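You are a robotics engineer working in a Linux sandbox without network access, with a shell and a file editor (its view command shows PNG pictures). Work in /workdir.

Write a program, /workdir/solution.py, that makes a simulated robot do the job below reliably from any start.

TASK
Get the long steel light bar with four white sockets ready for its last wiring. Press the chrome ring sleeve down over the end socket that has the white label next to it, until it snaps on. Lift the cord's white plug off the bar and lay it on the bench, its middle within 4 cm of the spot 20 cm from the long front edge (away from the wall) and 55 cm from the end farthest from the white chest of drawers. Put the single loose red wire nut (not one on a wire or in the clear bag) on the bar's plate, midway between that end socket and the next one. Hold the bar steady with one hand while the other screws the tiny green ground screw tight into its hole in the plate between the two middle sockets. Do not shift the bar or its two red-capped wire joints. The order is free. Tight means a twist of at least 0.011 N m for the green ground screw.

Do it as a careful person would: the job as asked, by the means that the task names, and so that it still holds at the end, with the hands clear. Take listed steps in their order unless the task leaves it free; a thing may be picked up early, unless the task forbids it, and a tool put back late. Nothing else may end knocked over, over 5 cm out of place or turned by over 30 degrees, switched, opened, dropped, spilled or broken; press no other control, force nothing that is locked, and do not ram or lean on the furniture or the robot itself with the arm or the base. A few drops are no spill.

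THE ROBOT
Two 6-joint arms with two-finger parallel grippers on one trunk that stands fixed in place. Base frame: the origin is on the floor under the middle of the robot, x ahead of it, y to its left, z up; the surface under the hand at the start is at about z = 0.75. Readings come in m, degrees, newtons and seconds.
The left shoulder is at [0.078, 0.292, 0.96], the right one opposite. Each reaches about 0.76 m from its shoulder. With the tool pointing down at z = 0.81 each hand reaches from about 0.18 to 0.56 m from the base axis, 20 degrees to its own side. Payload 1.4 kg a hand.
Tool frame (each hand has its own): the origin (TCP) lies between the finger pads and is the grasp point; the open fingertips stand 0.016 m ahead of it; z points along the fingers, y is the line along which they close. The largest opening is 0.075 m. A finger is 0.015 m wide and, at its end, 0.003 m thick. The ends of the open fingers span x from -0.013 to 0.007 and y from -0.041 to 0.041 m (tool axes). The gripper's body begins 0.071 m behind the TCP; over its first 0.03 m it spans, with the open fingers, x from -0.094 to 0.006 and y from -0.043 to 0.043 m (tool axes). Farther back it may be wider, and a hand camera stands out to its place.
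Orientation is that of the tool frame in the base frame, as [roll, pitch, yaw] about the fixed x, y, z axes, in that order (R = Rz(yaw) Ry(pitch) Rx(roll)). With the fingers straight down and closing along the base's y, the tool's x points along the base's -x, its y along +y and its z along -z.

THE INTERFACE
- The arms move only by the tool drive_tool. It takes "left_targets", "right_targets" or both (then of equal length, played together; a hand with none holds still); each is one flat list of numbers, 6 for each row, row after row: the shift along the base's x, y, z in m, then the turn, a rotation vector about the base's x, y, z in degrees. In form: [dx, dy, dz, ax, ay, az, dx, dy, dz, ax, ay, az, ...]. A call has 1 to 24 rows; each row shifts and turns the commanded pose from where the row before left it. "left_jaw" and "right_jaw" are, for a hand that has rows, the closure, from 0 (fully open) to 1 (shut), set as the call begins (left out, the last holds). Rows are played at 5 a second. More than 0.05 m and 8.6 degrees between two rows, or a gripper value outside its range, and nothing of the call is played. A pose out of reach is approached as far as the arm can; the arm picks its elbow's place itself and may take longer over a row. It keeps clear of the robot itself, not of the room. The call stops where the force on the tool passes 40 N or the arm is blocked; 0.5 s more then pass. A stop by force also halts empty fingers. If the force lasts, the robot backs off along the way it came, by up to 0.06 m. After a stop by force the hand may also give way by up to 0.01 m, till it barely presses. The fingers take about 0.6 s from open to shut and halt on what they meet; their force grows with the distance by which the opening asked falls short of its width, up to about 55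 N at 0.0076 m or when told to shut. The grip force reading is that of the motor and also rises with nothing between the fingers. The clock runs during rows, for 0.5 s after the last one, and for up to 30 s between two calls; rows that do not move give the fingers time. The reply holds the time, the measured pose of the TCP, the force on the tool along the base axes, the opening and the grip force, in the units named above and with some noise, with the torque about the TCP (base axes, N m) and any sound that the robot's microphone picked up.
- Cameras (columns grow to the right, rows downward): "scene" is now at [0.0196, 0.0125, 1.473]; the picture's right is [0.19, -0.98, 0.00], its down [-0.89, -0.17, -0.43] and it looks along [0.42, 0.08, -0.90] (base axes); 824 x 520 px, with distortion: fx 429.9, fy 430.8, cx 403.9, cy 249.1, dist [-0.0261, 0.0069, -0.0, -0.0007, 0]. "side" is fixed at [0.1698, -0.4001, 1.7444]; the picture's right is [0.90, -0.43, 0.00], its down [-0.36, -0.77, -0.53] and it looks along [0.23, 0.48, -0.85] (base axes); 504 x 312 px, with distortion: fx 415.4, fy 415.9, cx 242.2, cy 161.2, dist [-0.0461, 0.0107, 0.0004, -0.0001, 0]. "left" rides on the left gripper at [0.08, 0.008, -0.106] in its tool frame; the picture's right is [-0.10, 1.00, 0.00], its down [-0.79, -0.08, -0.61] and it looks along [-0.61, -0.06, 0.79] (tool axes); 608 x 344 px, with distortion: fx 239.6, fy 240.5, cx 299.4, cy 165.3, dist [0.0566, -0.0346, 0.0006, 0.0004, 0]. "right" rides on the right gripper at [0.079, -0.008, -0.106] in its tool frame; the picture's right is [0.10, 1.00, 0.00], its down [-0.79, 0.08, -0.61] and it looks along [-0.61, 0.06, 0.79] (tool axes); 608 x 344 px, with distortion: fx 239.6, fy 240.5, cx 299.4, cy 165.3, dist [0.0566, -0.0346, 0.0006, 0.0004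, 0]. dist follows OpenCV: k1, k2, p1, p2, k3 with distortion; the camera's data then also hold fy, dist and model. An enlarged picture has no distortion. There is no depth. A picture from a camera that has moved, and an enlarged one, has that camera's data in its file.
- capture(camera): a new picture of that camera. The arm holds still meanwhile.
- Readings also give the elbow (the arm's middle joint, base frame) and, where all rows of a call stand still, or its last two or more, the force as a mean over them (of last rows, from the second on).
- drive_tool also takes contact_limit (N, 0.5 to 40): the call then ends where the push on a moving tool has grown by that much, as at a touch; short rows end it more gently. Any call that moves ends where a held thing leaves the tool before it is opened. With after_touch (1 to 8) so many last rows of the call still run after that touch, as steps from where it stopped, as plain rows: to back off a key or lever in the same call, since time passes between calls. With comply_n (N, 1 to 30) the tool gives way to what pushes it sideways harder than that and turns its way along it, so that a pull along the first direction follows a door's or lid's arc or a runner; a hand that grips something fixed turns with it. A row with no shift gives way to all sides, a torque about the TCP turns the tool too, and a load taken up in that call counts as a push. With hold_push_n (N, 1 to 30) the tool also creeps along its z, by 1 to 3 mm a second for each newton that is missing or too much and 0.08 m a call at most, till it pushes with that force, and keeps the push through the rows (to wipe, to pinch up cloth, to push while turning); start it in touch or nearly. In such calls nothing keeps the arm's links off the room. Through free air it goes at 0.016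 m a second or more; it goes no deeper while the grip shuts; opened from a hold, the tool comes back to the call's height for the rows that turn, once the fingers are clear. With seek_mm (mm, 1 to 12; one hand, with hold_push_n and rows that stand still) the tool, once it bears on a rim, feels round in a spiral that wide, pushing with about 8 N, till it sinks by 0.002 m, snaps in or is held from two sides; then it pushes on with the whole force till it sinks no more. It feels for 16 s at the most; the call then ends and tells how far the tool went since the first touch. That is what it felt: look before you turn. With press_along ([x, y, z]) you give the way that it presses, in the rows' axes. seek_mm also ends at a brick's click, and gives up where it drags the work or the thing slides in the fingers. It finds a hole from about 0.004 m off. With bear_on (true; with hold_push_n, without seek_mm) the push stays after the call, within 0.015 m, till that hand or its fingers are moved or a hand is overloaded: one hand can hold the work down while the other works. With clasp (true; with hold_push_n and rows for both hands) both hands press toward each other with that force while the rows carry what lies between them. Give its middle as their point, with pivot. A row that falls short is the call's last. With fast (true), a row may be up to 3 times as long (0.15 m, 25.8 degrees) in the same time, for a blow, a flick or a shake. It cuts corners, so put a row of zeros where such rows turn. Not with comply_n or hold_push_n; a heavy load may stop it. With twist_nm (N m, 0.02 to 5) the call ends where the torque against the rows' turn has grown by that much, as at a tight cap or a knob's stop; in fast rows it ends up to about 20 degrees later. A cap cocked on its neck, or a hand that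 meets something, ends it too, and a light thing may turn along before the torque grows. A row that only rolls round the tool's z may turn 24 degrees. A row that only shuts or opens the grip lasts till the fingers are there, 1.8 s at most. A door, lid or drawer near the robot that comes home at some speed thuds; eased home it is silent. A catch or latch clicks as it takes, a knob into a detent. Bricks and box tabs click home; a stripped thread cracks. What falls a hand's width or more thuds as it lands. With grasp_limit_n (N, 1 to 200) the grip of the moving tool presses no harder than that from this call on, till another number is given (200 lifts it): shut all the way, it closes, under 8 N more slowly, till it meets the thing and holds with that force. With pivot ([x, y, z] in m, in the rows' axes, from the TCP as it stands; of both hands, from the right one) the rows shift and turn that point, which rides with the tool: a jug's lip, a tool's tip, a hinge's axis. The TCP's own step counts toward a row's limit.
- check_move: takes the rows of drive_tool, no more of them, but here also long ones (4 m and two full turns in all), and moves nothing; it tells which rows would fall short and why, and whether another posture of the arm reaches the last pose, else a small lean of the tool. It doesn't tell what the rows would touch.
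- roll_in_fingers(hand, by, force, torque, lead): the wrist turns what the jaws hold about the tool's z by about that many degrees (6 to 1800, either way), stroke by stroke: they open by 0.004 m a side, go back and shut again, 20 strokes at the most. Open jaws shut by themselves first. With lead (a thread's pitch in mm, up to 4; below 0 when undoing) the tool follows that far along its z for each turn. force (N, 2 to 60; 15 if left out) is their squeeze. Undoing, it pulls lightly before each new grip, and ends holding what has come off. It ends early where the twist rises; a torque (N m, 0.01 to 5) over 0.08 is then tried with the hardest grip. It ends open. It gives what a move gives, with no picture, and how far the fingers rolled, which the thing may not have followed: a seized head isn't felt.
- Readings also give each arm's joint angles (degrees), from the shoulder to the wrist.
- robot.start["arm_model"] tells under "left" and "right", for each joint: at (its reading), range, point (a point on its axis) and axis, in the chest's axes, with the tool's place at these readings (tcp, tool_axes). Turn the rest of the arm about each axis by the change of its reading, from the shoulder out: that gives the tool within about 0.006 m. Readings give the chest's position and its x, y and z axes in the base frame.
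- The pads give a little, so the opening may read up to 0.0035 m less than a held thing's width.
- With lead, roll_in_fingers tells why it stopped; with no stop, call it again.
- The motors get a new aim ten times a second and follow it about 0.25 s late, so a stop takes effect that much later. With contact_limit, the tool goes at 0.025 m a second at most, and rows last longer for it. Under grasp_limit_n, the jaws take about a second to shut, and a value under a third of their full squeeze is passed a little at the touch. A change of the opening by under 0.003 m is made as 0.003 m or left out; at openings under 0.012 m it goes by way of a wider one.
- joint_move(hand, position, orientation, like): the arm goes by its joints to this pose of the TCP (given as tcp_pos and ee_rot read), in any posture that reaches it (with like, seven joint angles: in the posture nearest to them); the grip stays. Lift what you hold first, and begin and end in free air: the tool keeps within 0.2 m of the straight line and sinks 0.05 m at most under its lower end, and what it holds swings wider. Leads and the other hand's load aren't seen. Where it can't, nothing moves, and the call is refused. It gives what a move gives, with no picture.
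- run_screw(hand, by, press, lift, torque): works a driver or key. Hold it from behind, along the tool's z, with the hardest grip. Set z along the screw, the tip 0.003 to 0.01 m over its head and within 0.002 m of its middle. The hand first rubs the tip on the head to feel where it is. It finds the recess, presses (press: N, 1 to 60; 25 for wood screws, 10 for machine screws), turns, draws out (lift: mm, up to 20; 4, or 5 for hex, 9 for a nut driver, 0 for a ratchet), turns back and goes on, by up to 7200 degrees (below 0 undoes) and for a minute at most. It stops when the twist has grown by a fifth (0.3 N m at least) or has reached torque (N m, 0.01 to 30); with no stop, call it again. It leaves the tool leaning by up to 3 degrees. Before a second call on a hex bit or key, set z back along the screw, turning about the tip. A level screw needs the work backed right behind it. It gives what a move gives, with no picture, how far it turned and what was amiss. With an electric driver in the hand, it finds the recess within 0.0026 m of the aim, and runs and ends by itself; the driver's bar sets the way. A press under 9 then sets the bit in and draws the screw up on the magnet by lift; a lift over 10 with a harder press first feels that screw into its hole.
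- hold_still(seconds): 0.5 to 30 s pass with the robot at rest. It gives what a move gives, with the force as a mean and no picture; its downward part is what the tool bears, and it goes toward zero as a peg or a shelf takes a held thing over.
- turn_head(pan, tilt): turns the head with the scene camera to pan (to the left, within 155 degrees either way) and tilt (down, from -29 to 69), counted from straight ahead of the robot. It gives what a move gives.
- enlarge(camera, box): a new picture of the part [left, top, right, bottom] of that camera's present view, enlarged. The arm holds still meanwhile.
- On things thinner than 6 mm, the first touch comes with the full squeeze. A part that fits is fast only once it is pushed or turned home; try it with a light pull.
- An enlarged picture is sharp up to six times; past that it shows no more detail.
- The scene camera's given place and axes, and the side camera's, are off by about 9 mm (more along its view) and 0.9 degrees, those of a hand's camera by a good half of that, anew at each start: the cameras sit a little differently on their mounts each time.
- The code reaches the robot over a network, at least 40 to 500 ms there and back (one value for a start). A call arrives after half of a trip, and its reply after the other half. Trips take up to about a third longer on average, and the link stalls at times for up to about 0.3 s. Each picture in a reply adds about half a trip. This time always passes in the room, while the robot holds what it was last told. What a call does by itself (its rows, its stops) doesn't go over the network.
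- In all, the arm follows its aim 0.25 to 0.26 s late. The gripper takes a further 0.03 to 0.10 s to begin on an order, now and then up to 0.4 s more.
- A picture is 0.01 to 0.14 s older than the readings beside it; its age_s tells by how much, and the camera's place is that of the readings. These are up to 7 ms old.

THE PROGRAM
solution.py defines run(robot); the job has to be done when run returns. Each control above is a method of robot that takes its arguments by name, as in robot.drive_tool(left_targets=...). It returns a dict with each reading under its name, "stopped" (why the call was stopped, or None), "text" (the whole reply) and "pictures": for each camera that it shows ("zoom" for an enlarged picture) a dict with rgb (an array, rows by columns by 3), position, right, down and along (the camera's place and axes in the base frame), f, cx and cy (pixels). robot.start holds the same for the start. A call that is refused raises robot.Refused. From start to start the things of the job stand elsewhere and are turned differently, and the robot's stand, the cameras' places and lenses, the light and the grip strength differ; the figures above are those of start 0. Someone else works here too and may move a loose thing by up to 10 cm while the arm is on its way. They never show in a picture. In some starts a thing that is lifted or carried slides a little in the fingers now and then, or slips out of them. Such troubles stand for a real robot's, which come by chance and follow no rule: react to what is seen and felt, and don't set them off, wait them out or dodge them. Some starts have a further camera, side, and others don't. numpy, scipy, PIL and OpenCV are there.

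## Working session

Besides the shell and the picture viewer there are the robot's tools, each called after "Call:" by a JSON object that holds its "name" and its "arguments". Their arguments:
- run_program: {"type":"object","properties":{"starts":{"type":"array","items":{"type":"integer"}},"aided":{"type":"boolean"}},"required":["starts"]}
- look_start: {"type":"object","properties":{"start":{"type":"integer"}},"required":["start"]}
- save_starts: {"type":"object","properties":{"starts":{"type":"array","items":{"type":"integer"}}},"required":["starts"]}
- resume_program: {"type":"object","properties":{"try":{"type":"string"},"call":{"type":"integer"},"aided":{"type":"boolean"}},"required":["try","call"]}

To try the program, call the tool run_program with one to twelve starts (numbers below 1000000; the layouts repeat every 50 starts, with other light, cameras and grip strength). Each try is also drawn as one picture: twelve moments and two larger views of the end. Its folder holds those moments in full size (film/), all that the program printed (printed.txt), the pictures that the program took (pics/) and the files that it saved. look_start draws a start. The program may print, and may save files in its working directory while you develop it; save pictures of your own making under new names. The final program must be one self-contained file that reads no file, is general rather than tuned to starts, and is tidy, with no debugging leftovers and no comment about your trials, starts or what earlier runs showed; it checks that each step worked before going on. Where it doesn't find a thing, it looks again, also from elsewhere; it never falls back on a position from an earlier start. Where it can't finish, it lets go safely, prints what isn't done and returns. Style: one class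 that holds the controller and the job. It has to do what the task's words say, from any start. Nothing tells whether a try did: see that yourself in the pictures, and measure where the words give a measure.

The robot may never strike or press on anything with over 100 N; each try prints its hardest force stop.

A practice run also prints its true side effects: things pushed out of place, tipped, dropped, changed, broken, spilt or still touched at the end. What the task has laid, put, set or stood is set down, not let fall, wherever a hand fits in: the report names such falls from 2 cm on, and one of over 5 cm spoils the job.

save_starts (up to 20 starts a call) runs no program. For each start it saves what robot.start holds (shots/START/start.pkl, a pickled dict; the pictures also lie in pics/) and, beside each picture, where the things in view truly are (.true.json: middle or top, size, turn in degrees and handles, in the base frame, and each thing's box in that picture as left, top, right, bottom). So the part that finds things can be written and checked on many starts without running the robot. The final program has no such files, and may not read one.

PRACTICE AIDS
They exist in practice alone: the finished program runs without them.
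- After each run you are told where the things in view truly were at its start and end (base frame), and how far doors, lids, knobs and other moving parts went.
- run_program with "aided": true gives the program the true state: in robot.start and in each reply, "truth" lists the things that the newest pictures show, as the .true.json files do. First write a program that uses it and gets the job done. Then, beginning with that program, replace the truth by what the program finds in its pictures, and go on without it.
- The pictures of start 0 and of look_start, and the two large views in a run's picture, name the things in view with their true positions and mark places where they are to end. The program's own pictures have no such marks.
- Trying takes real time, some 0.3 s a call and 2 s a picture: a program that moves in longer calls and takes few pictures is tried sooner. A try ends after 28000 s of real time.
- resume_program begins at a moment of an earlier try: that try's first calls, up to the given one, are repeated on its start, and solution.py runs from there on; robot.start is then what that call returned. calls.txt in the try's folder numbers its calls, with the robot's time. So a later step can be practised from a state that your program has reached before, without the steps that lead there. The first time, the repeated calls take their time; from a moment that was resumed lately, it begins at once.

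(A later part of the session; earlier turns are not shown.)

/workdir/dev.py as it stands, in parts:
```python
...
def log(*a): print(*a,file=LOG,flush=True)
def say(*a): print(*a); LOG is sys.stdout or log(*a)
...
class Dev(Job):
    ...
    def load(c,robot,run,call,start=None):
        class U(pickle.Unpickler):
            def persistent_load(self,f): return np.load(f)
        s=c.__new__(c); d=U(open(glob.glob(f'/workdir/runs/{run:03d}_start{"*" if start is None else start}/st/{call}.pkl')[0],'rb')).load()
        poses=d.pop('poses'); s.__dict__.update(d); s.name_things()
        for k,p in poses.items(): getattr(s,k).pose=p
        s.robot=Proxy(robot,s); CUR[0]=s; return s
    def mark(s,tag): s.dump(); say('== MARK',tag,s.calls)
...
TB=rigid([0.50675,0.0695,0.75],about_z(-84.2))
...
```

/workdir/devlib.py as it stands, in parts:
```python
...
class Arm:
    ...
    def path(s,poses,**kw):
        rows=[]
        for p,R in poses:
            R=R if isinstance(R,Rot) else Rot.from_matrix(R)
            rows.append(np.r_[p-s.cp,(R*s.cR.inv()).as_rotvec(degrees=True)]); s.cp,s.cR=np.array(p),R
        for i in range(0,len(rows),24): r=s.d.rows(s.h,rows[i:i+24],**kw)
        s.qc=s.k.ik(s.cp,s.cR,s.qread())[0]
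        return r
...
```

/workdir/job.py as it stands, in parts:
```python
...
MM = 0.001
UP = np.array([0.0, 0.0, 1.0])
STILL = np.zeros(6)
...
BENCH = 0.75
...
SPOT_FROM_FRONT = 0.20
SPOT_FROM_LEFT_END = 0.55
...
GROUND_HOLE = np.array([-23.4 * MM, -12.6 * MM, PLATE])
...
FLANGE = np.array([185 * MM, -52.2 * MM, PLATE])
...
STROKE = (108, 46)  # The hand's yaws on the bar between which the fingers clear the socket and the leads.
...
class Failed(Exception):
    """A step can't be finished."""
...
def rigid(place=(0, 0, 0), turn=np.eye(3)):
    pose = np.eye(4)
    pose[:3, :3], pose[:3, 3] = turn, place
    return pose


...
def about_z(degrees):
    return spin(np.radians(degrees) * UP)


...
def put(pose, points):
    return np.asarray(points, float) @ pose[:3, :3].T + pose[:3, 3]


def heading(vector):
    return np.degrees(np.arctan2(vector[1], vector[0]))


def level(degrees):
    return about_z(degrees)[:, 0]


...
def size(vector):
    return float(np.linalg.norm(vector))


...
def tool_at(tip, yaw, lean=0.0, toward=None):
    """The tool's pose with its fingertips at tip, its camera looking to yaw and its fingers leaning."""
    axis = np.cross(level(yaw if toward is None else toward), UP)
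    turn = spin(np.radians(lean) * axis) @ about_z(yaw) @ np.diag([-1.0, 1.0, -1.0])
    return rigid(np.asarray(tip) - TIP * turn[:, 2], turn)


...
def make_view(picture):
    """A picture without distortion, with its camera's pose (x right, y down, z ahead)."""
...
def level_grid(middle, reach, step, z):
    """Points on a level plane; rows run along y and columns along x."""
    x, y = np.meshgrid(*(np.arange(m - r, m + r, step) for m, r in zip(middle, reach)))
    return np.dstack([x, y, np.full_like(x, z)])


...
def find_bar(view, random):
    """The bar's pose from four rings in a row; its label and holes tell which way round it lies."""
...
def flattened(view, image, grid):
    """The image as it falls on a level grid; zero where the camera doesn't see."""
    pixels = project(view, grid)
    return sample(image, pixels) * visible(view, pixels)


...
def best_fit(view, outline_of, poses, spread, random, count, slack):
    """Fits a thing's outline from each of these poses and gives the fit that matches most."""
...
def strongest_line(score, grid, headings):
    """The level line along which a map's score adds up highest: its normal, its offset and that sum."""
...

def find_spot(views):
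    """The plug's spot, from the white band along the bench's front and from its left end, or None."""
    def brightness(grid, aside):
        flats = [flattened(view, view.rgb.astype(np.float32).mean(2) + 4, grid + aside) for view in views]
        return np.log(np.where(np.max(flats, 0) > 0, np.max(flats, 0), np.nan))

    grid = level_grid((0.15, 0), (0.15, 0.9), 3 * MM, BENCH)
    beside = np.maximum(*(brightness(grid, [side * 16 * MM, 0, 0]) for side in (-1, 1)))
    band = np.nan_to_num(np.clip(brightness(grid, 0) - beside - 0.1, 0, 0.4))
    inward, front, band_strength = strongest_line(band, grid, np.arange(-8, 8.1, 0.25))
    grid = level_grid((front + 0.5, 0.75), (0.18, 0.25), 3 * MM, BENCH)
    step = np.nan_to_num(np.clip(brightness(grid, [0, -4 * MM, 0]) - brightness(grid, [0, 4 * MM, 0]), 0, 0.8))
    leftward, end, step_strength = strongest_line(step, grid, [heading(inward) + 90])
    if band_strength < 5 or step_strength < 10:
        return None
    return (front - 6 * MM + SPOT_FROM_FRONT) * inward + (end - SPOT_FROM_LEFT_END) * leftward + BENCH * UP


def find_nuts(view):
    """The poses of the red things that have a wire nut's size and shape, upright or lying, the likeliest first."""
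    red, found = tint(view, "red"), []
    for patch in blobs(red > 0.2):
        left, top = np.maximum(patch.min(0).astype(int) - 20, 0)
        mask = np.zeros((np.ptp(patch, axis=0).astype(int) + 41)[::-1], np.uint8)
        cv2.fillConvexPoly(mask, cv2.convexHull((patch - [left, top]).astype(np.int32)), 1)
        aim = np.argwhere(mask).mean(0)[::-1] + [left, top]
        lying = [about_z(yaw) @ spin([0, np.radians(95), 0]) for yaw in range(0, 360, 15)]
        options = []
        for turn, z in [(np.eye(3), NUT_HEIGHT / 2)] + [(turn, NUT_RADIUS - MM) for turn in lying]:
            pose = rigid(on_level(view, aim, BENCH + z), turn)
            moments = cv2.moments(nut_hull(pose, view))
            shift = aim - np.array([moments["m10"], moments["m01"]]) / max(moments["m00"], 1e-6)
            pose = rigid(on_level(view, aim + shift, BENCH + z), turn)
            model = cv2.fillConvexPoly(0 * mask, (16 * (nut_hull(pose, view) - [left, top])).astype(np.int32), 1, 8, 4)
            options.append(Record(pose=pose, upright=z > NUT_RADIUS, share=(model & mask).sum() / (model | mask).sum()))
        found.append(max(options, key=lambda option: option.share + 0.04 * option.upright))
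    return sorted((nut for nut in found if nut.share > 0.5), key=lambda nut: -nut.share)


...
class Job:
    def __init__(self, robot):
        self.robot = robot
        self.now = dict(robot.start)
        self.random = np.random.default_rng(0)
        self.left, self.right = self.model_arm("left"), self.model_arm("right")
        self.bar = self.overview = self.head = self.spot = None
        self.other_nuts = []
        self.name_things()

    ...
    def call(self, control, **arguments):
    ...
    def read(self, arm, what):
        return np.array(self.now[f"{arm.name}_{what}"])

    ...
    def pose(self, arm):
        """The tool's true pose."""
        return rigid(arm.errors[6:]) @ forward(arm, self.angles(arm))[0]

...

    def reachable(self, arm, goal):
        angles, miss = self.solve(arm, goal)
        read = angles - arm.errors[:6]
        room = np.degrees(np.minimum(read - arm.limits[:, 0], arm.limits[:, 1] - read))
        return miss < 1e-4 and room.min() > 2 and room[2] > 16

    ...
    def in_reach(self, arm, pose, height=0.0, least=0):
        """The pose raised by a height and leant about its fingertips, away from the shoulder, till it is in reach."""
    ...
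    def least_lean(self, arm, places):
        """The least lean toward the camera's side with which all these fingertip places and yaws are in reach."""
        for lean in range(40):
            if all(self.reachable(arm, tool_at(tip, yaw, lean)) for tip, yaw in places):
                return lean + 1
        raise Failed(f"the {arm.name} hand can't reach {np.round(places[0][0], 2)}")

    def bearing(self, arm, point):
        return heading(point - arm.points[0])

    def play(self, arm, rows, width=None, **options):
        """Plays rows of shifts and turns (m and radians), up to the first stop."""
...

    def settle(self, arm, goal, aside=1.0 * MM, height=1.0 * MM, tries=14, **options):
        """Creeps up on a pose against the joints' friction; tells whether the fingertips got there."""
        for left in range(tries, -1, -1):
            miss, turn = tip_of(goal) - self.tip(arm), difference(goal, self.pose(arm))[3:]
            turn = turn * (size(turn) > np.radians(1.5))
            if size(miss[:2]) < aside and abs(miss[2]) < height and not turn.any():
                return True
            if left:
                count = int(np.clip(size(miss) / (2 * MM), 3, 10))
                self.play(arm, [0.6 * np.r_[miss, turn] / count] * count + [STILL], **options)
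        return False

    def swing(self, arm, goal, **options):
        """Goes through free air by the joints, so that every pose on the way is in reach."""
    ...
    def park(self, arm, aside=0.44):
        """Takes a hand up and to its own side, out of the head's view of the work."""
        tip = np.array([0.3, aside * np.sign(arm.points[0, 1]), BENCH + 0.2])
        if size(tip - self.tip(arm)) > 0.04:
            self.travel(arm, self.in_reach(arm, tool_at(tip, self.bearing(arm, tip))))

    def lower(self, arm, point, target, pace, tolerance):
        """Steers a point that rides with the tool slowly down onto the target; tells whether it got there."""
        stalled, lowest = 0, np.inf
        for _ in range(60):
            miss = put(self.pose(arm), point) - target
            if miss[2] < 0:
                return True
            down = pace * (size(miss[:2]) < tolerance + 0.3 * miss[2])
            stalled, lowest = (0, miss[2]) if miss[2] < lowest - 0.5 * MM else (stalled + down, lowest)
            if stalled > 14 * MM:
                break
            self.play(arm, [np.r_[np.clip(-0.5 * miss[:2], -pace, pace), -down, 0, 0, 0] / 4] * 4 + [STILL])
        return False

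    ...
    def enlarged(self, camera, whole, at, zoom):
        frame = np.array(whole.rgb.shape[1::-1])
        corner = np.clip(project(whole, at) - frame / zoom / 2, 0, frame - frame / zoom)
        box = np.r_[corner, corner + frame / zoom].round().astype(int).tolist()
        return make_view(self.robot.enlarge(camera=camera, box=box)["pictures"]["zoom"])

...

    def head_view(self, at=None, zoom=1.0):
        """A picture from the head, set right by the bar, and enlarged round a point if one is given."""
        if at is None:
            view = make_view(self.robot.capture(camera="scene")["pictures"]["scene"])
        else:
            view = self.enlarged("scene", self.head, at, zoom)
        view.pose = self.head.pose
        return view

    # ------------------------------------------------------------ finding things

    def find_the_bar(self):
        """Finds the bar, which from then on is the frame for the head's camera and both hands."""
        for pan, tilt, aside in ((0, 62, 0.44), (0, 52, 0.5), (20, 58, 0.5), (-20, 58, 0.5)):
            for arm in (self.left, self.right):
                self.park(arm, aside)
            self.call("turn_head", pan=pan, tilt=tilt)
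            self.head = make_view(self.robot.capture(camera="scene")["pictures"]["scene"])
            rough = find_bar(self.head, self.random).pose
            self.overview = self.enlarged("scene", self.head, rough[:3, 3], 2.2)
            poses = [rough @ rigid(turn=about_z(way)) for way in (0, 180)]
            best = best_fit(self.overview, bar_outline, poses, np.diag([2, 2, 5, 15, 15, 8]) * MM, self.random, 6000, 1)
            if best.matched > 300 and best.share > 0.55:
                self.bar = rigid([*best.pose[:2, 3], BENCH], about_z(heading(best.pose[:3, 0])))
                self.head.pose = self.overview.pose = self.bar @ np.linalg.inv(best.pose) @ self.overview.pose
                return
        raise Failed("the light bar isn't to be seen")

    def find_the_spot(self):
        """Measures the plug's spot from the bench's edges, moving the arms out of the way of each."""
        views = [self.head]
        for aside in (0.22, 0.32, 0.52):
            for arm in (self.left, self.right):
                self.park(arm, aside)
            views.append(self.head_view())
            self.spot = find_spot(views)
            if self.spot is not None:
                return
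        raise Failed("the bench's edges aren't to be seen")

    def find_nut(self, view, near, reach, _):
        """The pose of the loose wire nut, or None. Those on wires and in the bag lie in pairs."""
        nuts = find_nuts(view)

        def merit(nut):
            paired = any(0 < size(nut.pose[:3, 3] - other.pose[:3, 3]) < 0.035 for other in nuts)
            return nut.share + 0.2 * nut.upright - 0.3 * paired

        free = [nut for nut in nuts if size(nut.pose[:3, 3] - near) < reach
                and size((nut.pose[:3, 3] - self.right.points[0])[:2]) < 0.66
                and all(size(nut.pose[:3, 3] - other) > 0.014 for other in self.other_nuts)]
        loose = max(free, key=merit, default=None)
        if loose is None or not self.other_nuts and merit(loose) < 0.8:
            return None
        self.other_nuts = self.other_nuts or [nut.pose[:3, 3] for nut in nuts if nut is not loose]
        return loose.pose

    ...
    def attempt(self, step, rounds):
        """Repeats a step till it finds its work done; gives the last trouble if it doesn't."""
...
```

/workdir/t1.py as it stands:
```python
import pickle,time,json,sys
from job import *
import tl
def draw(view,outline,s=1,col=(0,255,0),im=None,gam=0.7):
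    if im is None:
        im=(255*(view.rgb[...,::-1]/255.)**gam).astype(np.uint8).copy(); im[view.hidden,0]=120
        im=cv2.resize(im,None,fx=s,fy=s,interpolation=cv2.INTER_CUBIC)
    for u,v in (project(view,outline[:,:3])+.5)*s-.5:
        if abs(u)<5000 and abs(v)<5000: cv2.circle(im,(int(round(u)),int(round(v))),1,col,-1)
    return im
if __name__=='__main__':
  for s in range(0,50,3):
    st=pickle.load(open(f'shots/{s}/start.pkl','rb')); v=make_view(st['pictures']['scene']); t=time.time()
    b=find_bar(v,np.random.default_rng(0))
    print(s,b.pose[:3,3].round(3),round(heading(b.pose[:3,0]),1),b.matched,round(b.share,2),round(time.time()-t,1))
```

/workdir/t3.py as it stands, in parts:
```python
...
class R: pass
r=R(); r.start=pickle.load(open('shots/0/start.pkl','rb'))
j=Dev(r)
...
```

View /workdir/v/b.png

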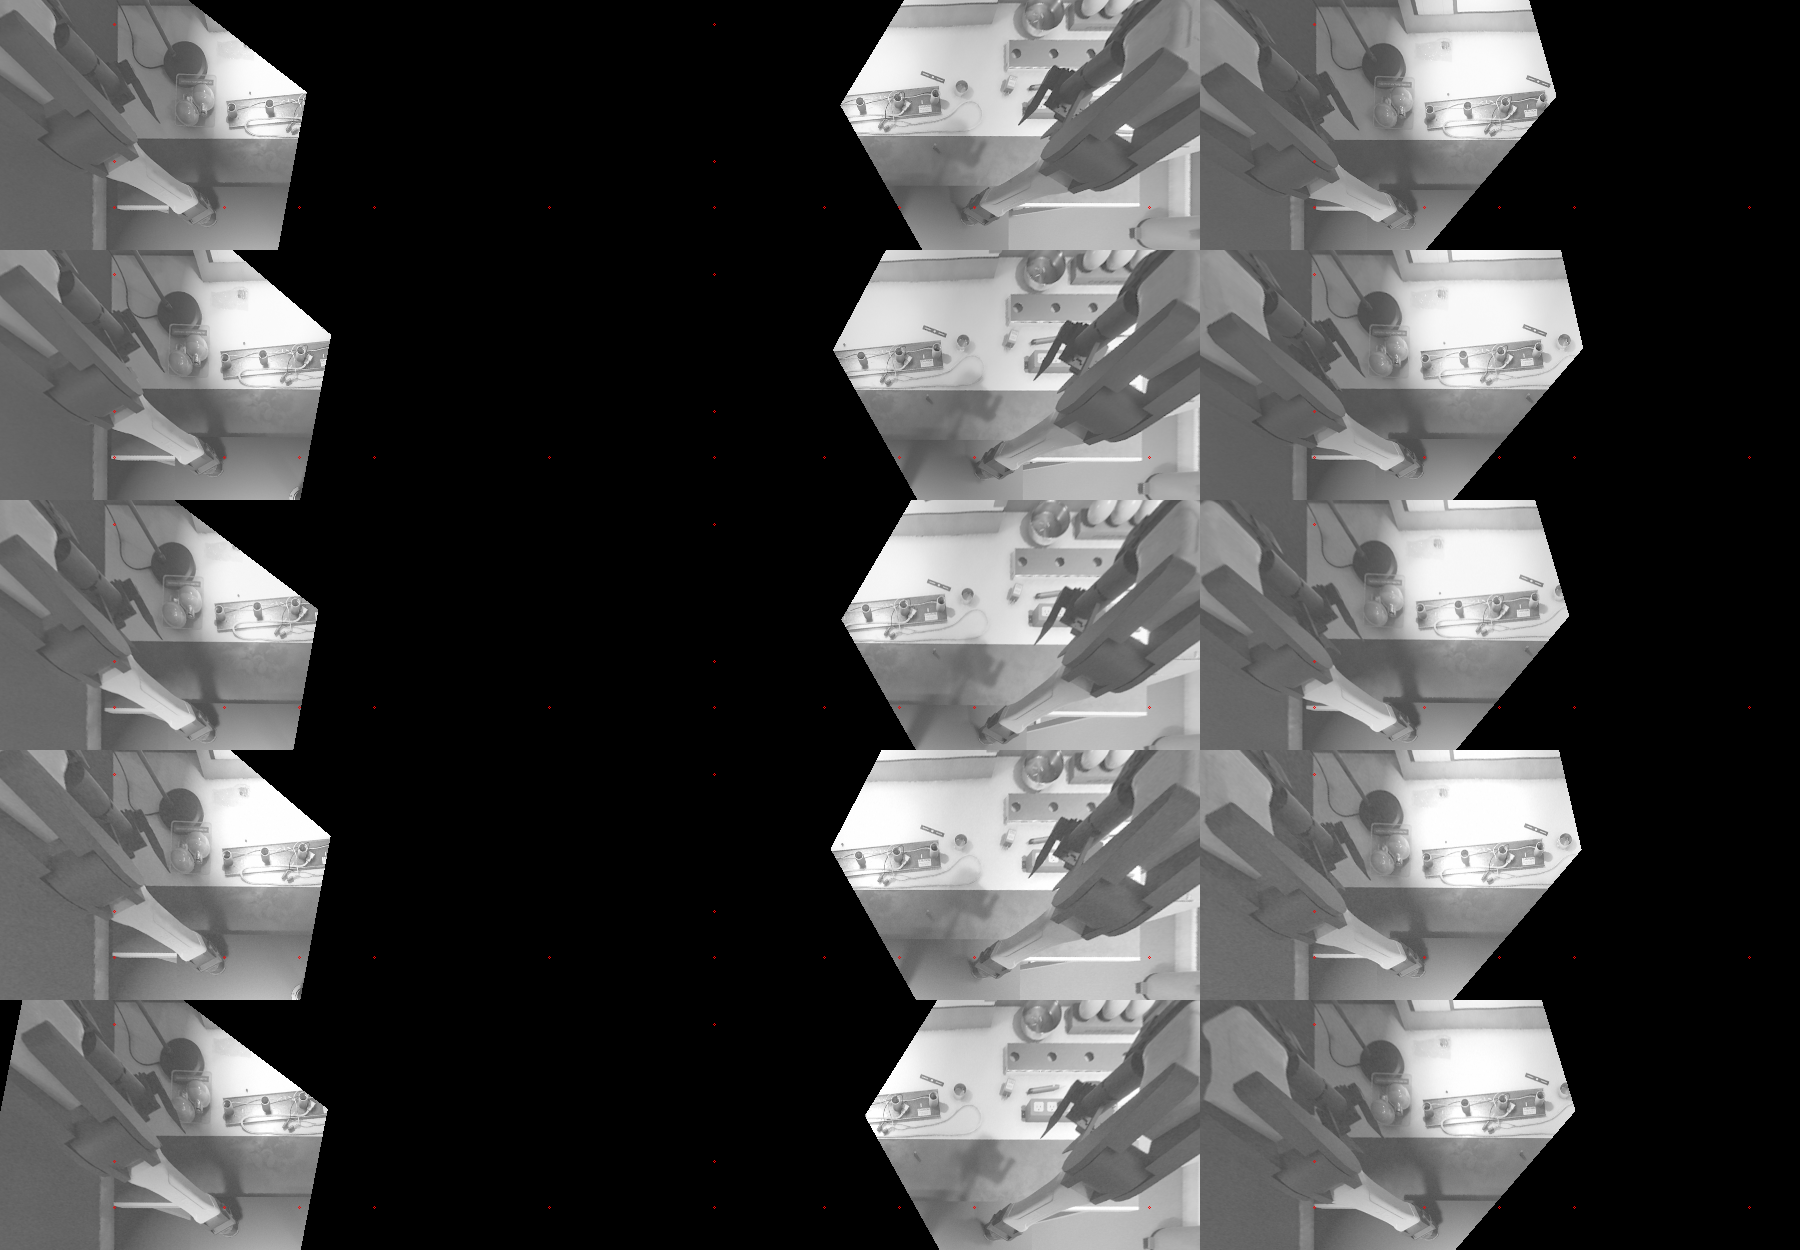

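```bash
cd /workdir; python - <<'E'
import re
s=open('job.py').read()
a=s.index('def find_spot(views):'); b=s.index('def find_nuts(view):')
new='''def find_spot(views):
    """The plug's spot, from the white band along the bench's front and from its left end, or None."""
    def brighter(grid, *shifts):
        """By how much the views show each grid point brighter than all its neighbours at these shifts."""
        total = 0
        for view in views:
            grey = view.rgb.astype(np.float32).mean(2) + 4
            here, *beside = (flattened(view, grey, grid + shift) for shift in (0, *shifts))
            lead = np.log(np.maximum(here, 1) / np.maximum(np.max(beside, 0), 1))
            total = total + np.clip(lead - 0.1, 0, 0.4) * np.all(beside, 0)
        return total

    grid, ahead, left = level_grid((0.15, 0), (0.15, 1.2), 3 * MM, BENCH), level(0), level(90)
    inward, front, band = strongest_line(brighter(grid, 16 * MM * ahead, -16 * MM * ahead), grid, np.arange(-8, 8, 0.2))
    grid = level_grid((front + 0.5, 0.75), (0.22, 0.25), 3 * MM, BENCH)
    leftward, end, step = strongest_line(brighter(grid - 4 * MM * left, 8 * MM * left), grid, [heading(inward) + 90])
    if band < 20 or step < 12:
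        return None
    return (front - 6 * MM + SPOT_FROM_FRONT) * inward + (end - SPOT_FROM_LEFT_END) * leftward + BENCH * UP


'''
open('job.py','w').write(s[:a]+new+s[b:])
E
cat > t14.py <<'E'
from dev import *
rnd=np.random.default_rng(0)
for s in (2,3,4,5,6):
    d=pickle.load(open(f'runs/036_start{s}/data.pkl','rb'))
    bar=d['bar']; vs=[]
    for k in ((0,58),(50,50),(-60,55)):
        v=d[k]; t=time.time()
        best=best_fit(v,bar_outline,[bar],np.diag([12,12,8,15,15,15])*MM,rnd,30000,1)
        print('  ',k,best.matched,round(best.share,2),best.twist[:3]*1000,np.degrees(best.twist[3:]),round(time.time()-t,1))
        v.pose=bar@np.linalg.inv(best.pose)@v.pose; vs.append(v)
    for sel in (vs,vs[1:]):
        p=find_spot(sel); print(s,None if p is None else (put(np.linalg.inv(bar),p)-put(np.linalg.inv(TB),[.315,.19,.75]))*1000)
E
python t14.py
```

```text
   (0, 58) 329 0.55 [ 0.   0.4 10.2] [1.  0.7 0.3] 0.7
   (50, 50) 355 0.61 [ -2.8 -15.2   4.3] [0.1 0.7 0.2] 0.6
   (-60, 55) 283 0.62 [15.1  9.4 18.3] [ 0.6 -0.3  0.1] 0.5
  line 0.4 0.0981 79.2
  line 90.4 0.7058 59.8
2 [-9.6 -6.   0. ]
  line 0.4 0.0981 77.4
  line 90.4 0.7058 23.8
2 [-9.6 -6.   0. ]
   (0, 58) 323 0.54 [ 0.8  0.2 10.1] [0.3 0.5 0.4] 0.4
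   (50, 50) 315 0.53 [-0.1 -0.6 12.5] [0.1 0.3 0.3] 0.3
   (-60, 55) 276 0.58 [-1.8  1.4  9.1] [0.3 0.4 0.6] 0.4
  line 0.0 0.1125 85.2
  line 90.0 0.7505 47.0
3 [-11.7  -4.5   0. ]
  line 0.0 0.1125 82.2
  line 90.0 0.7505 23.4
3 [-11.7  -4.5   0. ]
   (0, 58) 263 0.44 [ 0.3 -0.2 -4.1] [0.2 0.4 0.9] 0.4
   (50, 50) 282 0.47 [-5.1 16.6  4.4] [ 0.2 -0.2  0.3] 0.4
   (-60, 55) 248 0.52 [-12.4 -17.1 -14.1] [-0.1  0.7  0.6] 0.4
  line -0.6 0.178 56.4
  line 89.4 0.7373 30.9
4 [ -1.2 -11.    0. ]
  line -0.6 0.178 55.7
  line 89.4 0.7463 26.6
4 [-10.2 -10.    0. ]
   (0, 58) 288 0.48 [ 0.9  0.  24.3] [0.2 0.5 0.7] 0.4
   (50, 50) 309 0.52 [ 4.8 -8.8 27.4] [ 0.2 -0.6  0.3] 0.4
   (-60, 55) 270 0.57 [ 0.5 10.7 15.5] [-0.   0.6  0.7] 0.4
  line 0.0 0.1035 79.4
  line 90.0 0.7415 38.7
5 [-6.5 -6.8  0. ]
  line 0.0 0.1035 77.6
  line 90.0 0.7445 21.9
5 [-9.5 -6.4  0. ]
   (0, 58) 287 0.48 [ 0.8 -0.2  4. ] [0.6 0.2 0.8] 0.4
   (50, 50) 307 0.52 [ 7.1 -9.5  5.7] [-0.1 -0.2  0.2] 0.4
   (-60, 55) 170 0.5 [ 3.7 12.3  0.1] [-0.1  0.3  0.4] 0.4
  line 0.2 0.1503 44.3
  line 90.2 0.7895 30.6
6 [-1.9 -5.1  0. ]
  line 0.2 0.1503 43.9
  line 90.2 0.8015 24.3
6 [-13.9  -3.8   0. ]
```

```bash
cd /workdir; cat > ed.py <<'E'
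def sub(old,new,f='job.py'):
    s=open(f).read(); assert s.count(old)==1,(s.count(old),old); open(f,'w').write(s.replace(old,new))
def between(a,b,new,f='job.py'):
    s=open(f).read(); assert s.count(a)==1,(s.count(a),a); i=s.index(a); j=s.index(b,i); open(f,'w').write(s[:i]+new+s[j:])
E
python - <<'E'
from ed import *
sub("""    def reachable(self, arm, goal):
        angles, miss""","""    def reachable(self, arm, goal):
        \"\"\"Whether the pose is in reach with the elbow well bent; a straight arm reads its friction as a large force.\"\"\"
        angles, miss""")
sub("room[2] > 16","room[2] > 33")
sub("""            if left:
                count = int(np.clip(size(miss) / (2 * MM), 3, 10))
                self.play(arm, [0.6 * np.r_[miss, turn] / count] * count + [STILL], **options)
        return False
""","""            count = int(np.clip(size(miss) / (2 * MM), 3, 10))
            if left and self.play(arm, [0.6 * np.r_[miss, turn] / count] * count + [STILL])["stopped"]:
                raise Failed(f"the {arm.name} hand is held up")
        return False
""")
sub("height=1.0 * MM, tries=14, **options):","height=1.0 * MM, tries=14):")
sub("""        stalled, lowest = 0, np.inf
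""","""        stalled, lowest, free = 0, np.inf, self.read(arm, "ft_force")[2]
""")
sub("""            if stalled > 14 * MM:
""","""            if stalled > 14 * MM or self.read(arm, "ft_force")[2] > max(free, 0) + 6:
""")
between("    def head_view(self, at=None","    # ------------------------------------------------------------ finding things",'''    def head_view(self, at, zoom):
        """A picture from the head as it looks at the work, enlarged round a point."""
        view = self.enlarged("scene", self.head, at, zoom)
        view.pose = self.head.pose
        return view

    def turn_head(self, pan, tilt):
        self.call("turn_head", pan=pan, tilt=tilt)
        return make_view(self.robot.capture(camera="scene")["pictures"]["scene"])

''')
between("    def find_the_bar(self):","    def find_nut(self",'''    def find_the_bar(self):
        """Finds the bar, which from then on is the frame for the head's camera and both hands."""
        for pan, tilt, aside in ((0, 62, 0.44), (0, 52, 0.5), (20, 58, 0.5), (-20, 58, 0.5)):
            for arm in (self.left, self.right):
                self.park(arm, aside)
            self.gaze, self.head = dict(pan=pan, tilt=tilt), self.turn_head(pan, tilt)
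            rough = find_bar(self.head, self.random).pose
            self.overview = self.head_view(rough[:3, 3], 2.2)
            poses = [rough @ rigid(turn=about_z(way)) for way in (0, 180)]
            best = best_fit(self.overview, bar_outline, poses, np.diag([2, 2, 5, 15, 15, 8]) * MM, self.random, 6000, 1)
            if best.matched > 300 and best.share > 0.55:
                self.bar = rigid([*best.pose[:2, 3], BENCH], about_z(heading(best.pose[:3, 0])))
                self.head.pose = self.overview.pose = self.bar @ np.linalg.inv(best.pose) @ self.overview.pose
                return
        raise Failed("the light bar isn't to be seen")

    def find_the_spot(self):
        """Measures the plug's spot from the bench's edges, which show to either side of the robot."""
        views, spread = [self.head], np.diag([12, 12, 8, 15, 15, 15]) * MM
        for aside in (0.44, 0.25):
            for arm, pan in ((self.left, 50), (self.right, -50)):
                self.park(arm, aside)
                view = self.turn_head(pan, 54)
                best = best_fit(view, bar_outline, [self.bar], spread, self.random, 30000, 1)
                if best.matched > 120:
                    view.pose = self.bar @ np.linalg.inv(best.pose) @ view.pose
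                    views.append(view)
            self.call("turn_head", **self.gaze)
            self.spot = find_spot(views)
            if self.spot is not None:
                return
        raise Failed("the bench's edges aren't to be seen")

''')
sub("self.bar = self.overview = self.head = self.spot = None","self.bar = self.overview = self.head = self.gaze = self.spot = None")
E
cat > t7.py <<'E'
from dev import *
j=Job(Record(start=pickle.load(open('shots/0/start.pkl','rb'))))
for sh in ((0,0),(0,.05),(0,-.05),(.05,0),(.05,.05)):
    bar=rigid([0.50675+sh[0],0.0695+sh[1],0.75],about_z(-84.2)); W=lambda *p: put(bar,np.array(p)/1000); y=-84.2
    L,R=j.left,j.right
    def lean(arm,pose): 
        try: g=j.in_reach(arm,pose); return round(np.degrees(np.arccos(min(1,-g[2,2]))))
        except Failed: return None
    def ll(arm,pl):
        try: return j.least_lean(arm,pl)
        except Failed: return None
    hole=put(bar,GROUND_HOLE); s=W(-143,78,3); sl=W(324,31,7); top=W(217.5,0,60); nut=W(145,-3,30)
    print(sh,'stroke',ll(L,[(hole+.012*UP,y+a) for a in np.linspace(*STROKE,5)]),[ll(L,[(hole+.012*UP,y+a)]) for a in np.linspace(*STROKE,3)],
      'screw',lean(L,tool_at(s,j.bearing(L,s)-105)),'sleeve',ll(R,[(sl,j.bearing(R,sl))]),ll(R,[(sl+.05*UP,j.bearing(R,sl))]),ll(R,[(top,j.bearing(R,top))]),
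      'nut',ll(R,[(nut,j.bearing(R,nut))]),'flange',lean(R,tool_at(put(bar,FLANGE),y)),'cord',lean(L,tool_at(W(-38,-33,3),y)),'plug',lean(L,tool_at(W(-23,-20,5),y+45)),
      'bear',round(j.bearing(L,hole)-y),round(j.bearing(R,top)-y),round(j.bearing(R,nut)-y))
E
python t7.py
```

```text
(0, 0) stroke 1 [1, 1, 1] screw 0 sleeve 9 11 6 nut 9 flange 0 cord 0 plug 0 bear 58 102 110
(0, 0.05) stroke 1 [1, 1, 1] screw 0 sleeve 10 12 10 nut 14 flange 0 cord 0 plug 0 bear 64 108 115
(0, -0.05) stroke 7 [4, 6, 7] screw 0 sleeve 8 10 3 nut 4 flange 0 cord 0 plug 4 bear 53 97 105
(0.05, 0) stroke 12 [12, 12, 12] screw 7 sleeve 20 21 17 nut 19 flange 0 cord 0 plug 9 bear 61 101 108
(0.05, 0.05) stroke 8 [6, 8, 7] screw 6 sleeve 21 23 20 nut 24 flange 0 cord 0 plug 4 bear 66 106 113
```

```bash
cd /workdir; cat > solution.py <<'E'
import sys
sys.path.insert(0,'/workdir')
from dev import *
def run(robot):
    j=Dev(robot); j.find_the_bar(); say(j.attempt(j.lay_plug,4)); j.mark('plug')
    say(j.attempt(j.drive_screw,1)); j.mark('screw')
    say(j.attempt(j.press_sleeve,1)); j.mark('sleeve')
    say(j.attempt(j.place_nut,2)); j.mark('nut')
    for a in (j.left,j.right): j.park(a)
E
```

```text
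(no output)
```

Call:
{"name": "run_program", "arguments": {"starts": [2,3,4,6], "aided": true}}

```text
start 2: the program ran to its end; ended at 1031 s after 635 calls; force stops 0; side effects: ground screw tipped; picture: runs/038_start2/film.png
truly, at the start (base frame, m): fourth lampholder middle [0.529, -0.197, 0.767], turned to 0.0 degrees (shut -2.0, open 2.0); extension cord plug middle [0.506, -0.088, 0.76], turned -121.0 degrees; bench top top [0.46, -0.16, 0.75], turned -90.0 degrees; spare wire nut middle [0.344, -0.197, 0.762], turned 1.0 degrees; light bar last gap top [0.514, -0.126, 0.752], turned -84.0 degrees; vanity light bar middle [0.507, 0.019, 0.76], turned -84.0 degrees; wire nut middle [0.428, 0.018, 0.757], turned -127.0 degrees; wire nut middle [0.418, -0.006, 0.757], turned -152.0 degrees; black wire splice middle [0.437, 0.012, 0.757], turned -127.0 degrees; split cord end middle [0.438, -0.112, 0.752], turned -90.0 degrees; extension cord middle [0.442, -0.112, 0.754]; white wire splice middle [0.423, -0.015, 0.757], turned -152.0 degrees; second lampholder middle [0.499, 0.092, 0.767], turned to 0.0 degrees (shut -2.0, open 2.0); neutral cord tail middle [0.431, -0.065, 0.753]; live cord tail middle [0.447, -0.049, 0.753]; white lead middle [0.494, -0.034, 0.78]
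truly, at the end (base frame, m): fourth lampholder middle [0.53, -0.206, 0.767], turned to 0.0 degrees (shut -2.0, open 2.0); extension cord plug middle [0.303, 0.141, 0.758], turned 130.0 degrees; bench top top [0.46, -0.16, 0.75], turned -90.0 degrees; spare wire nut middle [0.517, -0.135, 0.764], turned 0.0 degrees; light bar last gap top [0.515, -0.134, 0.752], turned -84.0 degrees; vanity light bar middle [0.508, 0.011, 0.76], turned -84.0 degrees; globe bulb middle [0.473, 0.401, 0.791], turned -92.0 degrees; blister pack lid middle [0.509, 0.371, 0.812], turned -2.0 degrees; globe bulb middle [0.509, 0.341, 0.791], turned 88.0 degrees; bulb blister pack middle [0.509, 0.371, 0.771], turned -2.0 degrees; first lampholder middle [0.487, 0.227, 0.767], turned to 0.0 degrees (shut -2.0, open 2.0); outlet tester middle [0.578, -0.491, 0.763], turned -107.0 degrees; plug-in lampholder middle [0.49, -0.695, 0.803], turned -90.0 degrees; battery cap middle [0.574, -0.577, 0.759], turned 99.0 degrees; desk lamp swivel middle [0.676, 0.452, 1.062], turned to 3.3 degrees (shut -60.0, open 60.0); reset button middle [0.48, -0.734, 0.792], slid to -0.0 (shut 0.0, open 0.003)
truly, parts that move: fourth lampholder turns from -2 (shut) to 2 (open) degrees: 0 at the start, 0 to 0 on the way, 0 at the end; second lampholder turns from -2 (shut) to 2 (open) degrees: 0 at the start, 0 to 0 on the way, -0 at the end; first lampholder turns from -2 (shut) to 2 (open) degrees: 0 at the start, 0 to 0 on the way, 0 at the end; reset button slides from 0 (shut) to 3 (open) mm: -0 at the start, -0 to -0 on the way, -0 at the end; desk lamp swivel turns from -60 (shut) to 60 (open) degrees: 0 at the start, 0 to 3.3 on the way, 3.3 at the end; third lampholder turns from -2 (shut) to 2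 (open) degrees: 0 at the start, 0 to 0 on the way, 0 at the end
< lay_plug @5-39 False 97s
< lay_plug @39-72 False 78s
< lay_plug @72-76 True 9s
None
== MARK plug 76
< drive_screw @76-475 RAISED Failed("the screw's thread doesn't catch")
the screw's thread doesn't catch
== MARK screw 479
< press_sleeve @479-533 True 95s
None
== MARK sleeve 533
< place_nut @533-586 False 130s
< place_nut @586-632 False 81s
it doesn't end up where it belongs
== MARK nut 632

start 3: the program ran to its end; ended at 1076 s after 560 calls; force stops 0; side effects: ground screw tipped; picture: runs/038_start3/film.png
truly, at the start (base frame, m): fourth lampholder middle [0.529, -0.147, 0.767], turned to 0.0 degrees (shut -2.0, open 2.0); extension cord plug middle [0.506, -0.038, 0.76], turned -121.0 degrees; bench top top [0.46, -0.11, 0.75], turned -90.0 degrees; spare wire nut middle [0.358, -0.112, 0.762], turned 26.0 degrees; light bar last gap top [0.514, -0.076, 0.752], turned -84.0 degrees; vanity light bar middle [0.507, 0.069, 0.76], turned -84.0 degrees; wire nut middle [0.418, 0.044, 0.757], turned -152.0 degrees; wire nut middle [0.428, 0.068, 0.757], turned -127.0 degrees; neutral cord tail middle [0.431, -0.015, 0.753]; live cord tail middle [0.447, 0.001, 0.753]; white lead middle [0.494, 0.016, 0.78]; black lead middle [0.501, 0.012, 0.784]; plug-in lampholder middle [0.49, -0.645, 0.803], turned -90.0 degrees; second lampholder middle [0.499, 0.142, 0.767], turned to 0.0 degrees (shut -2.0, open 2.0); split cord end middle [0.438, -0.062, 0.752], turned -90.0 degrees; extension cord middle [0.442, -0.062, 0.754]
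truly, at the end (base frame, m): fourth lampholder middle [0.532, -0.144, 0.767], turned to -0.0 degrees (shut -2.0, open 2.0); extension cord plug middle [0.311, 0.194, 0.758], turned 155.0 degrees; bench top top [0.46, -0.11, 0.75], turned -90.0 degrees; spare wire nut middle [0.524, -0.072, 0.764], turned 20.0 degrees; light bar last gap top [0.515, -0.073, 0.752], turned -83.0 degrees; vanity light bar middle [0.506, 0.072, 0.76], turned -83.0 degrees; globe bulb middle [0.473, 0.451, 0.791], turned -92.0 degrees; blister pack lid middle [0.509, 0.421, 0.812], turned -2.0 degrees; globe bulb middle [0.509, 0.391, 0.791], turned 88.0 degrees; bulb blister pack middle [0.509, 0.421, 0.771], turned -2.0 degrees; first lampholder middle [0.481, 0.288, 0.767], turned to 0.0 degrees (shut -2.0, open 2.0); plug-in lampholder middle [0.49, -0.645, 0.803], turned -90.0 degrees; outlet tester middle [0.578, -0.441, 0.763], turned -107.0 degrees; battery cap middle [0.574, -0.527, 0.759], turned 99.0 degrees; voltage pen middle [0.585, -0.6, 0.759], turned 99.0 degrees; desk lamp swivel middle [0.676, 0.502, 1.062], turned to 1.2 degrees (shut -60.0, open 60.0)
truly, parts that move: fourth lampholder turns from -2 (shut) to 2 (open) degrees: 0 at the start, 0 to 0 on the way, -0 at the end; second lampholder turns from -2 (shut) to 2 (open) degrees: 0 at the start, 0 to 0 on the way, 0 at the end; first lampholder turns from -2 (shut) to 2 (open) degrees: 0 at the start, 0 to 0 on the way, 0 at the end; reset button slides from 0 (shut) to 3 (open) mm: -0 at the start, -0 to -0 on the way, -0 at the end; desk lamp arm turns from 0 (shut) to 40 (open) degrees: -0 at the start, -0.1 to -0 on the way, -0.1 at the end; desk lamp swivel turns from -60 (shut) to 60 (open) degrees: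 0 at the start, 0 to 1.2 on the way, 1.2 at the end; third lampholder turns from -2 (shut) to 2 (open) degrees: 0 at the start, 0 to 0 on the way, 0 at the end
< lay_plug @5-38 False 106s
< lay_plug @38-71 False 89s
< lay_plug @71-75 True 9s
None
== MARK plug 75
< drive_screw @75-449 RAISED Slipped("the left hand's grip has missed")
the left hand's grip has missed
== MARK screw 453
< press_sleeve @453-512 True 121s
None
== MARK sleeve 512
< place_nut @512-556 False 115s
< place_nut @556-560 True 8s
None
== MARK nut 560

start 4: the program ran to its end; ended at 766 s after 359 calls; force stops 1, the hardest at 40 N; side effects: ground screw tipped; picture: runs/038_start4/film.png
truly, at the start (base frame, m): fourth lampholder middle [0.579, -0.147, 0.767], turned to 0.0 degrees (shut -2.0, open 2.0); extension cord plug middle [0.556, -0.038, 0.76], turned -121.0 degrees; bench top top [0.51, -0.11, 0.75], turned -90.0 degrees; spare wire nut middle [0.403, -0.124, 0.762], turned 21.0 degrees; light bar last gap top [0.564, -0.076, 0.752], turned -84.0 degrees; vanity light bar middle [0.557, 0.069, 0.76], turned -84.0 degrees; wire nut middle [0.478, 0.068, 0.757], turned -127.0 degrees; wire nut middle [0.468, 0.044, 0.757], turned -152.0 degrees; black wire splice middle [0.487, 0.062, 0.757], turned -127.0 degrees; white wire splice middle [0.473, 0.035, 0.757], turned -152.0 degrees; second lampholder middle [0.549, 0.142, 0.767], turned to 0.0 degrees (shut -2.0, open 2.0); live cord tail middle [0.497, 0.001, 0.753]; white lead middle [0.544, 0.016, 0.78]; neutral cord tail middle [0.481, -0.015, 0.753]; split cord end middle [0.488, -0.062, 0.752], turned -90.0 degrees; extension cord middle [0.492, -0.062, 0.754]
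truly, at the end (base frame, m): fourth lampholder middle [0.579, -0.145, 0.767], turned to -0.1 degrees (shut -2.0, open 2.0); extension cord plug middle [0.358, 0.196, 0.758], turned 151.0 degrees; bench top top [0.51, -0.11, 0.75], turned -90.0 degrees; spare wire nut middle [0.572, -0.074, 0.764], turned 5.0 degrees; light bar last gap top [0.562, -0.074, 0.752], turned -83.0 degrees; vanity light bar middle [0.551, 0.071, 0.76], turned -83.0 degrees; globe bulb middle [0.523, 0.451, 0.791], turned -92.0 degrees; blister pack lid middle [0.559, 0.421, 0.812], turned -2.0 degrees; globe bulb middle [0.559, 0.391, 0.791], turned 88.0 degrees; bulb blister pack middle [0.559, 0.421, 0.771], turned -2.0 degrees; first lampholder middle [0.523, 0.287, 0.767], turned to 0.0 degrees (shut -2.0, open 2.0); plug-in lampholder middle [0.54, -0.645, 0.803], turned -90.0 degrees; outlet tester middle [0.628, -0.441, 0.763], turned -107.0 degrees; battery cap middle [0.624, -0.527, 0.759], turned 99.0 degrees; voltage pen middle [0.635, -0.6, 0.759], turned 99.0 degrees; second lampholder middle [0.542, 0.143, 0.767], turned to 0.0 degrees (shut -2.0, open 2.0)
truly, parts that move: fourth lampholder turns from -2 (shut) to 2 (open) degrees: 0 at the start, -0.1 to 0 on the way, -0.1 at the end; second lampholder turns from -2 (shut) to 2 (open) degrees: 0 at the start, 0 to 0 on the way, 0 at the end; first lampholder turns from -2 (shut) to 2 (open) degrees: 0 at the start, 0 to 0 on the way, 0 at the end; third lampholder turns from -2 (shut) to 2 (open) degrees: 0 at the start, 0 to 0 on the way, 0 at the end
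< lay_plug @5-40 False 115s
< lay_plug @40-80 False 112s
< lay_plug @80-84 True 11s
None
== MARK plug 84
< drive_screw @84-176 RAISED Slipped("the left hand's grip has missed")
the left hand's grip has missed
== MARK screw 180
< press_sleeve @180-280 True 189s
None
== MARK sleeve 280
< place_nut @280-355 False 159s
< place_nut @355-359 True 6s
None
== MARK nut 359

start 6: the program ran to its end; ended at 1259 s after 632 calls; force stops 0; side effects: ground screw tipped; picture: runs/038_start6/film.png
truly, at the start (base frame, m): fourth lampholder middle [0.579, -0.097, 0.767], turned to 0.0 degrees (shut -2.0, open 2.0); extension cord plug middle [0.556, 0.012, 0.76], turned -121.0 degrees; bench top top [0.51, -0.06, 0.75], turned -90.0 degrees; spare wire nut middle [0.375, -0.027, 0.762], turned 57.0 degrees; light bar last gap top [0.564, -0.026, 0.752], turned -84.0 degrees; vanity light bar middle [0.557, 0.119, 0.76], turned -84.0 degrees; wire nut middle [0.478, 0.118, 0.757], turned -127.0 degrees; wire nut middle [0.468, 0.094, 0.757], turned -152.0 degrees; black wire splice middle [0.487, 0.112, 0.757], turned -127.0 degrees; white wire splice middle [0.473, 0.085, 0.757], turned -152.0 degrees; second lampholder middle [0.549, 0.192, 0.767], turned to 0.0 degrees (shut -2.0, open 2.0); neutral cord tail middle [0.481, 0.035, 0.753]; live cord tail middle [0.497, 0.051, 0.753]; white lead middle [0.544, 0.066, 0.78]; split cord end middle [0.488, -0.012, 0.752], turned -90.0 degrees; black lead middle [0.551, 0.062, 0.784]
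truly, at the end (base frame, m): fourth lampholder middle [0.563, -0.099, 0.767], turned to -0.0 degrees (shut -2.0, open 2.0); extension cord plug middle [0.331, 0.24, 0.758], turned 154.0 degrees; bench top top [0.51, -0.06, 0.75], turned -90.0 degrees; spare wire nut middle [0.565, -0.023, 0.764], turned 50.0 degrees; light bar last gap top [0.549, -0.027, 0.752], turned -85.0 degrees; vanity light bar middle [0.544, 0.118, 0.76], turned -85.0 degrees; globe bulb middle [0.523, 0.501, 0.791], turned -92.0 degrees; blister pack lid middle [0.559, 0.471, 0.812], turned -2.0 degrees; globe bulb middle [0.559, 0.441, 0.791], turned 88.0 degrees; bulb blister pack middle [0.559, 0.471, 0.771], turned -2.0 degrees; first lampholder middle [0.525, 0.335, 0.767], turned to 0.0 degrees (shut -2.0, open 2.0); plug-in lampholder middle [0.54, -0.595, 0.803], turned -90.0 degrees; battery cap middle [0.624, -0.477, 0.759], turned 99.0 degrees; power block switch middle [0.54, -0.692, 0.794], turned to -12.0 degrees (shut -12.0, open 12.0); outlet tester middle [0.628, -0.391, 0.763], turned -107.0 degrees; voltage pen middle [0.635, -0.55, 0.759], turned 99.0 degrees
truly, parts that move: fourth lampholder turns from -2 (shut) to 2 (open) degrees: 0 at the start, 0 to 0 on the way, -0 at the end; second lampholder turns from -2 (shut) to 2 (open) degrees: 0 at the start, 0 to 0 on the way, -0 at the end; first lampholder turns from -2 (shut) to 2 (open) degrees: 0 at the start, 0 to 0 on the way, 0 at the end; power block switch turns from -12 (shut) to 12 (open) degrees: -12 at the start, -12 to -12 on the way, -12 at the end; third lampholder turns from -2 (shut) to 2 (open) degrees: 0 at the start, 0 to 0 on the way, 0 at the end
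< lay_plug @5-38 False 98s
< lay_plug @38-68 False 91s
< lay_plug @68-72 True 10s
None
== MARK plug 72
< drive_screw @72-481 RAISED Failed("the screw's thread doesn't catch")
the screw's thread doesn't catch
== MARK screw 485
< press_sleeve @485-550 True 148s
None
== MARK sleeve 550
< place_nut @550-628 False 220s
< place_nut @628-632 True 12s
None
== MARK nut 632
```

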